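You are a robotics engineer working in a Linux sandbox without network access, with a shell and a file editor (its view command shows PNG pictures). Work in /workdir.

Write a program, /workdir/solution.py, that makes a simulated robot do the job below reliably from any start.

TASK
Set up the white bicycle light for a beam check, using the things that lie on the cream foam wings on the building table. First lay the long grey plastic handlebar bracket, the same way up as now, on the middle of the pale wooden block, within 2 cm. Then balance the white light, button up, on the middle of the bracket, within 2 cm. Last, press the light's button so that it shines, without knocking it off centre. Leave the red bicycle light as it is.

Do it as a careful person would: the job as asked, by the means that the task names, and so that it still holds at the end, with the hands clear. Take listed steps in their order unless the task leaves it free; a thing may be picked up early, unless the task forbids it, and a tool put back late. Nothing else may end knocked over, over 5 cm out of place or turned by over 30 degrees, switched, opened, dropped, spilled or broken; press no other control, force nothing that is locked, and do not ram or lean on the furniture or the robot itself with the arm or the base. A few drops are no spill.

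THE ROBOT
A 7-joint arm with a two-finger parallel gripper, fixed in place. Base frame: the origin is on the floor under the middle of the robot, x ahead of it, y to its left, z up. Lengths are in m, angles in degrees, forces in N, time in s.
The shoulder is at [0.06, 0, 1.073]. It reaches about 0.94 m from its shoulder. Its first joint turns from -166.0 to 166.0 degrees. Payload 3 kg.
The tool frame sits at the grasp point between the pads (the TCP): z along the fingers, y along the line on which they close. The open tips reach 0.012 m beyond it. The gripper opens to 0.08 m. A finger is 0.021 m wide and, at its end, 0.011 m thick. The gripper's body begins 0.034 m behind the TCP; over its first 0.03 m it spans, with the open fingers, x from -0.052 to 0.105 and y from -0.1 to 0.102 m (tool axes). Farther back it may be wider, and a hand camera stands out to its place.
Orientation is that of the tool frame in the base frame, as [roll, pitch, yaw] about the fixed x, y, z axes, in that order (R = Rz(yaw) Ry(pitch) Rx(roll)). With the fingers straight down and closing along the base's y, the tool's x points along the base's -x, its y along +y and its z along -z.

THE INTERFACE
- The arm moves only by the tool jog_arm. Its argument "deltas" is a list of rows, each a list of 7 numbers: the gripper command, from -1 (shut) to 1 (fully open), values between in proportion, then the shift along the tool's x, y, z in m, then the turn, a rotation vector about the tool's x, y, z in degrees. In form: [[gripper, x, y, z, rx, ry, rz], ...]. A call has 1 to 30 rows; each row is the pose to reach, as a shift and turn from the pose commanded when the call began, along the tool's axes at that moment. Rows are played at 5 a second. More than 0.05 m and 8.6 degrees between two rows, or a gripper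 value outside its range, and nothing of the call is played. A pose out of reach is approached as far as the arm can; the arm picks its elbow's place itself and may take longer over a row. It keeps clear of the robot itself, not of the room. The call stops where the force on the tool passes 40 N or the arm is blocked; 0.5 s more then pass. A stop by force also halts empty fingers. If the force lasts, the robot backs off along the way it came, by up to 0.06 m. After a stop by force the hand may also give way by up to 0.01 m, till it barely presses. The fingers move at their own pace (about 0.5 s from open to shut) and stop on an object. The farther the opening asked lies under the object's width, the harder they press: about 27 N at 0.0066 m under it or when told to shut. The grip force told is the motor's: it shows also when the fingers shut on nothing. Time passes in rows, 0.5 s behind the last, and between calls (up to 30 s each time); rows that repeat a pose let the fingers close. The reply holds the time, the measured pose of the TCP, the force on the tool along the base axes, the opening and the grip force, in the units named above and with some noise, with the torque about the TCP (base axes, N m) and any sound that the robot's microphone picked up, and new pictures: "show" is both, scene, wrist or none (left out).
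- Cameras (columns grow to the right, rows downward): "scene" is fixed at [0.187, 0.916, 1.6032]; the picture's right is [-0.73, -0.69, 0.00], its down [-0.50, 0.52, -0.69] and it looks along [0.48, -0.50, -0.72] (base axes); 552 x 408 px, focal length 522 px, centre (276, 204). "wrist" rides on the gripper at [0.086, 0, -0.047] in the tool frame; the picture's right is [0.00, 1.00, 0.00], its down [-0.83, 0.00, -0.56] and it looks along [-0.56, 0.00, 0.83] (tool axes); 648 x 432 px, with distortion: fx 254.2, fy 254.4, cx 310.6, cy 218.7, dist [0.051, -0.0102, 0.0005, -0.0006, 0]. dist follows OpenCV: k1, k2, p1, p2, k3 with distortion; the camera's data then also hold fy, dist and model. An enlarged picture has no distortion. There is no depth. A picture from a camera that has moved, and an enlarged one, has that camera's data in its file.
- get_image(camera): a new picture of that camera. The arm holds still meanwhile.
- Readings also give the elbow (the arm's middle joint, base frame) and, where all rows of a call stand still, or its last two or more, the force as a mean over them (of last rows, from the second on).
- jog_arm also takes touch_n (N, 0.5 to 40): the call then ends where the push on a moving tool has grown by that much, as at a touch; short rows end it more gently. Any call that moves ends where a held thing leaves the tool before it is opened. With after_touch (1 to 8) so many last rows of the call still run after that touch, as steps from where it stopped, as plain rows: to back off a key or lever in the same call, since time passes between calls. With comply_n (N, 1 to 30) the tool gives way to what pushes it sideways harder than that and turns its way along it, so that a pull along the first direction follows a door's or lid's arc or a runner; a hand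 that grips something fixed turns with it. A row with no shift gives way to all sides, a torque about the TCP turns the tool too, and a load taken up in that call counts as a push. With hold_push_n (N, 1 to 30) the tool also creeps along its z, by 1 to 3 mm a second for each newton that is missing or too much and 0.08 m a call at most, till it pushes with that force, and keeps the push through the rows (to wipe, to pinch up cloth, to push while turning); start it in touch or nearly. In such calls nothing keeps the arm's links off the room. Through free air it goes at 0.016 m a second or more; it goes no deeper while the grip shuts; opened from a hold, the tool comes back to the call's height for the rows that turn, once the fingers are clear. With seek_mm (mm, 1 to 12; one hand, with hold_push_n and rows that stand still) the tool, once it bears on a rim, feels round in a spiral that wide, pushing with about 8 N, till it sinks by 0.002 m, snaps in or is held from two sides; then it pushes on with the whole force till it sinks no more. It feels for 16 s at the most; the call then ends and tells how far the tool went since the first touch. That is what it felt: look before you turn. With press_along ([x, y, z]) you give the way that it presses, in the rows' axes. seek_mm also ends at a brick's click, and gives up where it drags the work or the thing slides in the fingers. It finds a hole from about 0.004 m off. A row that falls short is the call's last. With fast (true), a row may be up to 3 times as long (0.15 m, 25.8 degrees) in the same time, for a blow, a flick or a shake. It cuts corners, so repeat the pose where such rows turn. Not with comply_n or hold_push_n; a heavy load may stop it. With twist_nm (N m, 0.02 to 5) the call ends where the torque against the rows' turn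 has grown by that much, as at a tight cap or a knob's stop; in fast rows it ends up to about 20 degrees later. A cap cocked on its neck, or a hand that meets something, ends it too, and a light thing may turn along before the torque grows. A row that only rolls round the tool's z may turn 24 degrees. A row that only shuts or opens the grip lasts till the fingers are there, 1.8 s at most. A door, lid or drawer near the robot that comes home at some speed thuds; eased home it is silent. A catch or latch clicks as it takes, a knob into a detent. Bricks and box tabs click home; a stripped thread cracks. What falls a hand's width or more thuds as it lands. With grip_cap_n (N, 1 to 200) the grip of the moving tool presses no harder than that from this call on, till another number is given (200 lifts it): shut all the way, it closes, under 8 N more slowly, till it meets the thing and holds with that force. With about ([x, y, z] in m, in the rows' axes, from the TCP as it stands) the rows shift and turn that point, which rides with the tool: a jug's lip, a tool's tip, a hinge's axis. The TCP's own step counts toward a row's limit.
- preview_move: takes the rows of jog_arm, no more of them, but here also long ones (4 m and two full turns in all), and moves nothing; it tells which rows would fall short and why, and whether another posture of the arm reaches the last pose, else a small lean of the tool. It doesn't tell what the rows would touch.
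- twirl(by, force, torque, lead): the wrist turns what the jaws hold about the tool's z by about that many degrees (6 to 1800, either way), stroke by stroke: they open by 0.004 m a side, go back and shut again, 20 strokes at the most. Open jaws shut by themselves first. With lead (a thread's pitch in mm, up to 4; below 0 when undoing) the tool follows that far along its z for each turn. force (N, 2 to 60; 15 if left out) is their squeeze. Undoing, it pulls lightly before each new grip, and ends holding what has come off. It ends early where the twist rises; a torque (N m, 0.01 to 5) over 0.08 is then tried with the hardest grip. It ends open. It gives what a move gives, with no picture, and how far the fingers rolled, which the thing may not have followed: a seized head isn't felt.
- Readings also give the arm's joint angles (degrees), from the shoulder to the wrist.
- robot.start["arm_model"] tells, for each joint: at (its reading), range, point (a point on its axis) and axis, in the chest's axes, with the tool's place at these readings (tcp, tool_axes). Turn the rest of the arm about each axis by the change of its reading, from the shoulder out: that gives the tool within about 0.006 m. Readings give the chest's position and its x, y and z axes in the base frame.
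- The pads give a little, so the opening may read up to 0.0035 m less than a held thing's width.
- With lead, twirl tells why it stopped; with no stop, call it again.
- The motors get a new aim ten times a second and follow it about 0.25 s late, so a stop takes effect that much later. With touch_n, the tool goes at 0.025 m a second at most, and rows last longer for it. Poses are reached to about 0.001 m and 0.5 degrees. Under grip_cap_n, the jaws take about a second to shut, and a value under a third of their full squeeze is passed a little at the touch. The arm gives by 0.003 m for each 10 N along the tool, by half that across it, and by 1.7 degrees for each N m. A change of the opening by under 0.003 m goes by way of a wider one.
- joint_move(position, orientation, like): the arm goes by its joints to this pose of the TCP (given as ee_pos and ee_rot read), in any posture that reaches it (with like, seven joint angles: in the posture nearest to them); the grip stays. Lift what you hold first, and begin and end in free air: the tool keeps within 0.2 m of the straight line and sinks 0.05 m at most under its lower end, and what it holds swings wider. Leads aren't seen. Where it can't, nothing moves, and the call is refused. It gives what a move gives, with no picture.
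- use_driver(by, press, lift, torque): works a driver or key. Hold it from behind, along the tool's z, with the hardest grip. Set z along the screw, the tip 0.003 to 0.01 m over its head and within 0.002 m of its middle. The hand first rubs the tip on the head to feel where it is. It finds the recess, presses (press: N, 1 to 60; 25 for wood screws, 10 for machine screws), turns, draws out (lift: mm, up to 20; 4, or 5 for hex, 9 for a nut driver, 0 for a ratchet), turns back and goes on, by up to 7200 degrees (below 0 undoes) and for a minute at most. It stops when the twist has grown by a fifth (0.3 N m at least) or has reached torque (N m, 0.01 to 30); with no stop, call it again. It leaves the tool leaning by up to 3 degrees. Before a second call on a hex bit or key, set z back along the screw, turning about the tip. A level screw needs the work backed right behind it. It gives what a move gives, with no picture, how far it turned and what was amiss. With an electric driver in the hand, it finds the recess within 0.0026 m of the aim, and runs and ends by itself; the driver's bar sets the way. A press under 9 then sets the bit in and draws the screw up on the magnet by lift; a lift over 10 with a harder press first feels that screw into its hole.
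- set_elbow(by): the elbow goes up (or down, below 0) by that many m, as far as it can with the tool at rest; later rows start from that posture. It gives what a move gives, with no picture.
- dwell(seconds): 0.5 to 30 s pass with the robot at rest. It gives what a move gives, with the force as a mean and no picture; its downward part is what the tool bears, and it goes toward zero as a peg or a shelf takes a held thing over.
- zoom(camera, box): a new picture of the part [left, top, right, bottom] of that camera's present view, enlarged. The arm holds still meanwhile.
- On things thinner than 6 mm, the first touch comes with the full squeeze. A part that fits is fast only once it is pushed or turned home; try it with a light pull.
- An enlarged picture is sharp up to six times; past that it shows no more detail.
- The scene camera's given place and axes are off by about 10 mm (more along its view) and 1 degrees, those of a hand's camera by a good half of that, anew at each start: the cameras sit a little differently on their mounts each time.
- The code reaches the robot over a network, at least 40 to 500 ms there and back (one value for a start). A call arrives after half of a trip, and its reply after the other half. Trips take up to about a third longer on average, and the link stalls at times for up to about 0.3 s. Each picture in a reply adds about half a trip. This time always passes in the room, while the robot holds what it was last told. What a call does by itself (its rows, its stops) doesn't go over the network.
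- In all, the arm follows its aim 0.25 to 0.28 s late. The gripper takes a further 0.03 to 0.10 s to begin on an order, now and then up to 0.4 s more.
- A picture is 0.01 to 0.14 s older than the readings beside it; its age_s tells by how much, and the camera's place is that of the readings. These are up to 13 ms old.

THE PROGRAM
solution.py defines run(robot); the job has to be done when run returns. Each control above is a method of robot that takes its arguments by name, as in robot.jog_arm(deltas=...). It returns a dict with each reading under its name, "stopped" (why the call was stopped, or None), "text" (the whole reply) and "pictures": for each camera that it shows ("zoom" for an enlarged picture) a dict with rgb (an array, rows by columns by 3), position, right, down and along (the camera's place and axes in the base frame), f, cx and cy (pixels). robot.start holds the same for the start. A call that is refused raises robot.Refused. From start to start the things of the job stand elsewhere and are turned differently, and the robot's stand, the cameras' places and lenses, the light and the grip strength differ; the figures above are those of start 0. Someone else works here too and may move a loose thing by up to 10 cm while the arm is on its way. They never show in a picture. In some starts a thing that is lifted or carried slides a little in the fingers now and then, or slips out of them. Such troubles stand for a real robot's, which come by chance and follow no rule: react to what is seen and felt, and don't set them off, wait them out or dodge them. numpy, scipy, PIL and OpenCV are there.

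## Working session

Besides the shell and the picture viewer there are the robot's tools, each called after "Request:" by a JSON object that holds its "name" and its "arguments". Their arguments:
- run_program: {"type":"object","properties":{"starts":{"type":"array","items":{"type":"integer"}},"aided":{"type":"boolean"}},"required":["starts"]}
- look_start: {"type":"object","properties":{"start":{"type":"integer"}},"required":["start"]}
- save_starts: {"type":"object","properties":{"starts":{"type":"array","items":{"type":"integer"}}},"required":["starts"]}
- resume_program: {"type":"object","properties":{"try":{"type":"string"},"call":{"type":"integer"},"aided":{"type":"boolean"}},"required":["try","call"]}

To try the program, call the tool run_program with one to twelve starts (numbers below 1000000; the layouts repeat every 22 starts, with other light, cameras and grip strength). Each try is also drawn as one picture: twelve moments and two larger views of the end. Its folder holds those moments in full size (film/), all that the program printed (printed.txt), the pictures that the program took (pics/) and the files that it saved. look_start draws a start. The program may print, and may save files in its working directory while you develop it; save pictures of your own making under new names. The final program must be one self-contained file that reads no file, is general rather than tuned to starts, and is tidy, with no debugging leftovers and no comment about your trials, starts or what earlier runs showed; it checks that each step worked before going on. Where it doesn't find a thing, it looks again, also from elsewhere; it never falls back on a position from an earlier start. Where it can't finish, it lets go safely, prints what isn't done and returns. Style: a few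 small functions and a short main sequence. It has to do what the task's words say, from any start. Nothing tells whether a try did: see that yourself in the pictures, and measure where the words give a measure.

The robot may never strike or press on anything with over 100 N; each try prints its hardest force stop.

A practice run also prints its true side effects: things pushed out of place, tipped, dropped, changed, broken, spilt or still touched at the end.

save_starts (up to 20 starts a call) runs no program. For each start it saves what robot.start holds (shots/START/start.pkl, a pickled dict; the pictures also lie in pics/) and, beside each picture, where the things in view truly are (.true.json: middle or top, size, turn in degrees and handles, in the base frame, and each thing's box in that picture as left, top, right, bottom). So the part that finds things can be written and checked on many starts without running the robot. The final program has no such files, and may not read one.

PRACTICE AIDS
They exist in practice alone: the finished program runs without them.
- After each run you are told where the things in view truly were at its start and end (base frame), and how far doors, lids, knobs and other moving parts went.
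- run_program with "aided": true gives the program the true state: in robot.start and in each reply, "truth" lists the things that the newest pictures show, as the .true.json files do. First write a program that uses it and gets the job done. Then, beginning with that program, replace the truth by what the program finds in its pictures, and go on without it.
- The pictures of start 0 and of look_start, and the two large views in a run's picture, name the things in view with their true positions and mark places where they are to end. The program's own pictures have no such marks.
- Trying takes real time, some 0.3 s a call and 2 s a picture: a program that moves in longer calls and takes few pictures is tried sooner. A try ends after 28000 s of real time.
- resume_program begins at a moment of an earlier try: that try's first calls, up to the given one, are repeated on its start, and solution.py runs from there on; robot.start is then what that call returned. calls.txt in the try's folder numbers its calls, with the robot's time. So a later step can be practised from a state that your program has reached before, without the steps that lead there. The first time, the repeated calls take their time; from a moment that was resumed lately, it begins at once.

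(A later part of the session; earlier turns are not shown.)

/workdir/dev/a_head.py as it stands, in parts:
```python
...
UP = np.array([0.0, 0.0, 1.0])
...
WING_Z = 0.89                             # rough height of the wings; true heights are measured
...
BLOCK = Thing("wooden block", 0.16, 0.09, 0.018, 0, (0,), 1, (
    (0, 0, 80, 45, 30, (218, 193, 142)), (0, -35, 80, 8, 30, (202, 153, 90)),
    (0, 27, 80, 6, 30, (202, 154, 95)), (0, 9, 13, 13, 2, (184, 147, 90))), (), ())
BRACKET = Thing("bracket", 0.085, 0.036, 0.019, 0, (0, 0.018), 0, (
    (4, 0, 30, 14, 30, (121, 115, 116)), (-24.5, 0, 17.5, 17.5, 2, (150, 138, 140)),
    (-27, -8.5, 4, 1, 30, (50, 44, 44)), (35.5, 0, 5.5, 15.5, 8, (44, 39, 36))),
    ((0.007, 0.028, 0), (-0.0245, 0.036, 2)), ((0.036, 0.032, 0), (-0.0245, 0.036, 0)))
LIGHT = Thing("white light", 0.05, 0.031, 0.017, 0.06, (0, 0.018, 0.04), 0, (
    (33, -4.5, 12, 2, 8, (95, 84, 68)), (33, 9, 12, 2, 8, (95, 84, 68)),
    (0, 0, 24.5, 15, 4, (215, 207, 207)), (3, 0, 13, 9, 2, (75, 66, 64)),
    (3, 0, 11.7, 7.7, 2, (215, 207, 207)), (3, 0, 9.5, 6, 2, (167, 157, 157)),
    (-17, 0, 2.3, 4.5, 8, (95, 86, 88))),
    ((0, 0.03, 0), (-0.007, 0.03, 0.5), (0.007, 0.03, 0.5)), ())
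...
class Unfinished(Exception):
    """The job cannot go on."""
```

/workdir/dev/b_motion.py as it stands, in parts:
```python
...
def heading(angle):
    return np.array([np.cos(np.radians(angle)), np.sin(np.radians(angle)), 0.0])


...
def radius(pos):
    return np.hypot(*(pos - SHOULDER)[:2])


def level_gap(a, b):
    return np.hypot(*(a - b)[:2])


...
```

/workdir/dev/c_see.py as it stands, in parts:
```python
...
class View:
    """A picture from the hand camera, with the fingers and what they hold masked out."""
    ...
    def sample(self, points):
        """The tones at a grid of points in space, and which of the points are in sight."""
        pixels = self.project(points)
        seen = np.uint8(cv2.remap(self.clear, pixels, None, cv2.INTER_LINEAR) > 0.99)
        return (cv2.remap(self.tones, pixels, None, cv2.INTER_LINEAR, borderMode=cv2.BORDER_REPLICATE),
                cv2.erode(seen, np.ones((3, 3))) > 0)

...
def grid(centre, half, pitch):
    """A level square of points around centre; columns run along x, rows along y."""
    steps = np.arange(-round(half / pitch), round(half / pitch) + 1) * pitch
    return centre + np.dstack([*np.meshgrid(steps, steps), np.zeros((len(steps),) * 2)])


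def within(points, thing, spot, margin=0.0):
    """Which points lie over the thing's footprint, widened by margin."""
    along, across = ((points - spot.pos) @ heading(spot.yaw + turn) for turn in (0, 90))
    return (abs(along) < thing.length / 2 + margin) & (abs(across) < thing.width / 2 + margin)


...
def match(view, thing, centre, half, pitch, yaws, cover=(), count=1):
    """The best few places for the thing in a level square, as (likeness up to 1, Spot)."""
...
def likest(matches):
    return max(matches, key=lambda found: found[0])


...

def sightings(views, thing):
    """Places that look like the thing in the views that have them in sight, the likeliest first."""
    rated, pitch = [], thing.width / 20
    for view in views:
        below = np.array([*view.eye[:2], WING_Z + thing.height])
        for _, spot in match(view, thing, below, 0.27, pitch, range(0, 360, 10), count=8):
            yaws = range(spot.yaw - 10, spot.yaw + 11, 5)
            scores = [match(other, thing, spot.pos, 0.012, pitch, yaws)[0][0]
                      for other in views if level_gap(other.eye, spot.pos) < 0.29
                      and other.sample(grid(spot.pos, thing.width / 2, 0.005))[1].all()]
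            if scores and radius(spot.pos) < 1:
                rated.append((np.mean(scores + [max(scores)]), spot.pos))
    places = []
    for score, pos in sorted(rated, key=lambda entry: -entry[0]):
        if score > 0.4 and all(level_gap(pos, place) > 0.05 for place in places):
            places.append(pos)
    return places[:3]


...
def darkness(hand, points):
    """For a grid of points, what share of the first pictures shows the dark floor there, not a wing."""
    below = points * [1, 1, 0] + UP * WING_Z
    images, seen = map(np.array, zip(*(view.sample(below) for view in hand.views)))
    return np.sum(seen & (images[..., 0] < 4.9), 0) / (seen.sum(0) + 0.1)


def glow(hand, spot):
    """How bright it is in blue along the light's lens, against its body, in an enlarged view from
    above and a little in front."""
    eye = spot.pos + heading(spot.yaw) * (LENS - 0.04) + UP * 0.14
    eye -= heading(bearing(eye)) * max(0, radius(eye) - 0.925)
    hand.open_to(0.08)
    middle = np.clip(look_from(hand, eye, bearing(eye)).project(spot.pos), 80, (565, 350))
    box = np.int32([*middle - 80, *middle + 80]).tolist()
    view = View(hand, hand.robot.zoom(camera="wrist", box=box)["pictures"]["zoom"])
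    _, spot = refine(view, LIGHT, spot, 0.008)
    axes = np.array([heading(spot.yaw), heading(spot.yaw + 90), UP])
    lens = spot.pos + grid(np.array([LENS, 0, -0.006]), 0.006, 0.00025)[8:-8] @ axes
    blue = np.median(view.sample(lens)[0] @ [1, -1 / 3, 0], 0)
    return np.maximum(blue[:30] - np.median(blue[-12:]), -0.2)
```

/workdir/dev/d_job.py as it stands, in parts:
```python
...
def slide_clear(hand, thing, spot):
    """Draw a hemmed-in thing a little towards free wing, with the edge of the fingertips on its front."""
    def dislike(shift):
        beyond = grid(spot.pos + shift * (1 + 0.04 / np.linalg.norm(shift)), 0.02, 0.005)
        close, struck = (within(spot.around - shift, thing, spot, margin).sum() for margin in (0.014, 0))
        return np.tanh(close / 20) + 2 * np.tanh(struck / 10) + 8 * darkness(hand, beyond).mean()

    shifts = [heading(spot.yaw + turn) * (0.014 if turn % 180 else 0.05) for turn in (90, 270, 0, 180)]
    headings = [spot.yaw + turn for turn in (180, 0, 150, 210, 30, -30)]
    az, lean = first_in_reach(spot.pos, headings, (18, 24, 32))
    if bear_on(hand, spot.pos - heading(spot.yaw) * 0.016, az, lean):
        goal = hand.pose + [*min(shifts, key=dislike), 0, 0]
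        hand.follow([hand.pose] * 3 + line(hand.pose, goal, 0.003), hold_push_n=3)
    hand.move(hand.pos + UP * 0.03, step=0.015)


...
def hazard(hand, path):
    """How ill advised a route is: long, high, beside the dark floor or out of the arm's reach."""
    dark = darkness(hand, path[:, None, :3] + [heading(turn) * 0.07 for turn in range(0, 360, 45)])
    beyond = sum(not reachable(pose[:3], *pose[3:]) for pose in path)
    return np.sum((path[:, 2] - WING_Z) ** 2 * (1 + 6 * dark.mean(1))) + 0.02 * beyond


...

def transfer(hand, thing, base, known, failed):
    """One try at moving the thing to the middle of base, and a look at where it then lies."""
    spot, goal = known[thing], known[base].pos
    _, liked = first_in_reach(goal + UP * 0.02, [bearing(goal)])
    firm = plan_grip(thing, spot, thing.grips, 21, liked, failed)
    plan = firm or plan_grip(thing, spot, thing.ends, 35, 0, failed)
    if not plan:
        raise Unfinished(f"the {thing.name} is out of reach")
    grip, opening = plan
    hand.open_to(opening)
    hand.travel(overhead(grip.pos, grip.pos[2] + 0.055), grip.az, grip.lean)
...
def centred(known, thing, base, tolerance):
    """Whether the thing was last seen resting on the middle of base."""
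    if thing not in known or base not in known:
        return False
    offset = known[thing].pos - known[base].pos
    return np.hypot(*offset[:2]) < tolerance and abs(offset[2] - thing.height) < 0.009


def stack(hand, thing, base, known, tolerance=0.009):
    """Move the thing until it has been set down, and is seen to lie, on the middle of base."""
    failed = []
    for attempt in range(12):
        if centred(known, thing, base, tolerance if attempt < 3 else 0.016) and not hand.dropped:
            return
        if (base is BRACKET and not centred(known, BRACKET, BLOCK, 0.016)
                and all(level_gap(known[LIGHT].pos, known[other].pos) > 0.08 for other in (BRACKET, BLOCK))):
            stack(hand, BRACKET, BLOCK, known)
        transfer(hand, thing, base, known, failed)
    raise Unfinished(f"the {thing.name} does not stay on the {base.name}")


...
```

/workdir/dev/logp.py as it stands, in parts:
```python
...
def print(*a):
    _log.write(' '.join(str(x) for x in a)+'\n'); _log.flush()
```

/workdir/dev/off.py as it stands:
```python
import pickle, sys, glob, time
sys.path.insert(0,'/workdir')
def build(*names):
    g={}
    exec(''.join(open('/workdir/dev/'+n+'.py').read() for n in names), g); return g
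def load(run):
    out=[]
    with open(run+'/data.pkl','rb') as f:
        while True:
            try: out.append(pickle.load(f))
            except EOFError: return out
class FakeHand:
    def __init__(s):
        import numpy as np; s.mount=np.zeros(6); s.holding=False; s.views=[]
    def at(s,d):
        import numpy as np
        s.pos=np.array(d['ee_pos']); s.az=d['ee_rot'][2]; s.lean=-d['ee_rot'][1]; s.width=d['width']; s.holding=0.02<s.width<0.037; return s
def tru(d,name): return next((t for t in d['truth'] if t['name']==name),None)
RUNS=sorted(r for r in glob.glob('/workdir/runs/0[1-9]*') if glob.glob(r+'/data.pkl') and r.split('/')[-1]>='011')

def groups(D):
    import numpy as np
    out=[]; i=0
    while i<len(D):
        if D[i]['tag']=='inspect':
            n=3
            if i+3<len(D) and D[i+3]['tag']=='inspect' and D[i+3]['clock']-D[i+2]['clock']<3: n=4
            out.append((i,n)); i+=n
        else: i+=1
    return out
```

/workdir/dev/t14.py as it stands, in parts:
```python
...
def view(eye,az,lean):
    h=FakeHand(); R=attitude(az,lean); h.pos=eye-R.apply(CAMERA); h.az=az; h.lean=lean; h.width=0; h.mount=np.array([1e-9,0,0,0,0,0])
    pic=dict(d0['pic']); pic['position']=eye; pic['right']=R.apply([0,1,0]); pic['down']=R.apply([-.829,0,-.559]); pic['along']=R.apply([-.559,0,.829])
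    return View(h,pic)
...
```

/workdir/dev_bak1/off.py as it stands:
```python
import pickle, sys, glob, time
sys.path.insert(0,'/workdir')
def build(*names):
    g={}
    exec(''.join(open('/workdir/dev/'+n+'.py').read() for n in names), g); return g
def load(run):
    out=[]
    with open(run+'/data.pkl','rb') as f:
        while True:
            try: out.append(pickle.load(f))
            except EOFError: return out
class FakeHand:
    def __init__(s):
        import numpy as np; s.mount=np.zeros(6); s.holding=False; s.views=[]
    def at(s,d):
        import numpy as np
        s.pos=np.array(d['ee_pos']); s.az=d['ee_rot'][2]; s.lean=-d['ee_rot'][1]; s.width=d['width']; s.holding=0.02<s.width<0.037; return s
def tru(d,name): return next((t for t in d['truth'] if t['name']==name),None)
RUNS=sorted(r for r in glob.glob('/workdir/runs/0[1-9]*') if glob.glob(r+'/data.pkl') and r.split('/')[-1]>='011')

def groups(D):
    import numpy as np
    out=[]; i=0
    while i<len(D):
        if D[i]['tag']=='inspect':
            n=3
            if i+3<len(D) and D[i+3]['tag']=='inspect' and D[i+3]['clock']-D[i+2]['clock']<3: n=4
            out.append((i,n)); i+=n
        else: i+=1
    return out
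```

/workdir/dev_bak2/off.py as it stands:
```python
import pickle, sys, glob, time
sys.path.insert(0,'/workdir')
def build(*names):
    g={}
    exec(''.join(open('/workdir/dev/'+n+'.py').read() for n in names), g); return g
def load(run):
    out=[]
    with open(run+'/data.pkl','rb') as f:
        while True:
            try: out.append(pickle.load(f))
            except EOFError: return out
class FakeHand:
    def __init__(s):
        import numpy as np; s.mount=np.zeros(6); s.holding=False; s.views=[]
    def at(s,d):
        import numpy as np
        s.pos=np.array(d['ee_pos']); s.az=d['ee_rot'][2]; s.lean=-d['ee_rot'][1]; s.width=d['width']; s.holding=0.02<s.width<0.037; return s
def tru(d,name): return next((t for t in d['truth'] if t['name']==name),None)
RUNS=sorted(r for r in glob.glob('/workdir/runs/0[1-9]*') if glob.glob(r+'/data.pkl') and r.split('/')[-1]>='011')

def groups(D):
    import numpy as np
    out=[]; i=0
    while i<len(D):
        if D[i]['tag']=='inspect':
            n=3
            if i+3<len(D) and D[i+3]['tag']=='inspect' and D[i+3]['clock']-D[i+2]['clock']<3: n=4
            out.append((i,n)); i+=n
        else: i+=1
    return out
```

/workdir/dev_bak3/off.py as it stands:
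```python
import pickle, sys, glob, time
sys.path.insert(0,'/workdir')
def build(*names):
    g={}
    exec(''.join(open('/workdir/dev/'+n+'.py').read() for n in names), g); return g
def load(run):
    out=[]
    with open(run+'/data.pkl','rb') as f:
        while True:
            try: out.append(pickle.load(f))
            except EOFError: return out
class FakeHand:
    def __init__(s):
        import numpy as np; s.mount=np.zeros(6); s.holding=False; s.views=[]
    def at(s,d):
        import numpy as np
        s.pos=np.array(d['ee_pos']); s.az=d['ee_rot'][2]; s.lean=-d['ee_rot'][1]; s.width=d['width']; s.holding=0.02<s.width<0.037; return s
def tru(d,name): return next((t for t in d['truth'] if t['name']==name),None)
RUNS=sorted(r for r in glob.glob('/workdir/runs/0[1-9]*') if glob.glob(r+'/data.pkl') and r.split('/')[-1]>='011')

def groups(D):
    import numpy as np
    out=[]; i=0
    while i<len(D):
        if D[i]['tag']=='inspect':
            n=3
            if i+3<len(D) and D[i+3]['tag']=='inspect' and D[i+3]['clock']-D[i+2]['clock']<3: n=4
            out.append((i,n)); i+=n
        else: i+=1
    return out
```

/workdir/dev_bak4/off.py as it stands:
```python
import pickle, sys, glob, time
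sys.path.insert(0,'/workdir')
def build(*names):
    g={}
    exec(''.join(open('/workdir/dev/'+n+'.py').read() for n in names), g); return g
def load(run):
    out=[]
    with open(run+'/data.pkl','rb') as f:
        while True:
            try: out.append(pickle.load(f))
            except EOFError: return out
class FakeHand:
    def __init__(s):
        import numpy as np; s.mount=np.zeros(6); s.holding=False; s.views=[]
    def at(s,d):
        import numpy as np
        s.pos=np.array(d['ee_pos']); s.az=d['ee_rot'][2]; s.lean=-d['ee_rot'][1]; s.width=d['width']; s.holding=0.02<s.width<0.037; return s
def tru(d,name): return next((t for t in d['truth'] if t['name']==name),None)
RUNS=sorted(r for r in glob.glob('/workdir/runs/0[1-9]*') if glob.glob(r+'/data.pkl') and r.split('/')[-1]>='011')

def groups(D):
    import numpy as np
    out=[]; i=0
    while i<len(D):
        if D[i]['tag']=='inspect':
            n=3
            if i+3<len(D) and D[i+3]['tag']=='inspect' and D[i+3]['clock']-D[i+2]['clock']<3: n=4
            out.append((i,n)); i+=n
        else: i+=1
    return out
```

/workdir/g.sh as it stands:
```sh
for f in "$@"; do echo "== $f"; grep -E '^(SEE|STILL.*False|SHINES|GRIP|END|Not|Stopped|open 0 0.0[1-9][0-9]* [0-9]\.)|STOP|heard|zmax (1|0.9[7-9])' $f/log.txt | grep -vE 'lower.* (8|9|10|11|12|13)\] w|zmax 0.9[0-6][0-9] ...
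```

View /workdir/v/a.png

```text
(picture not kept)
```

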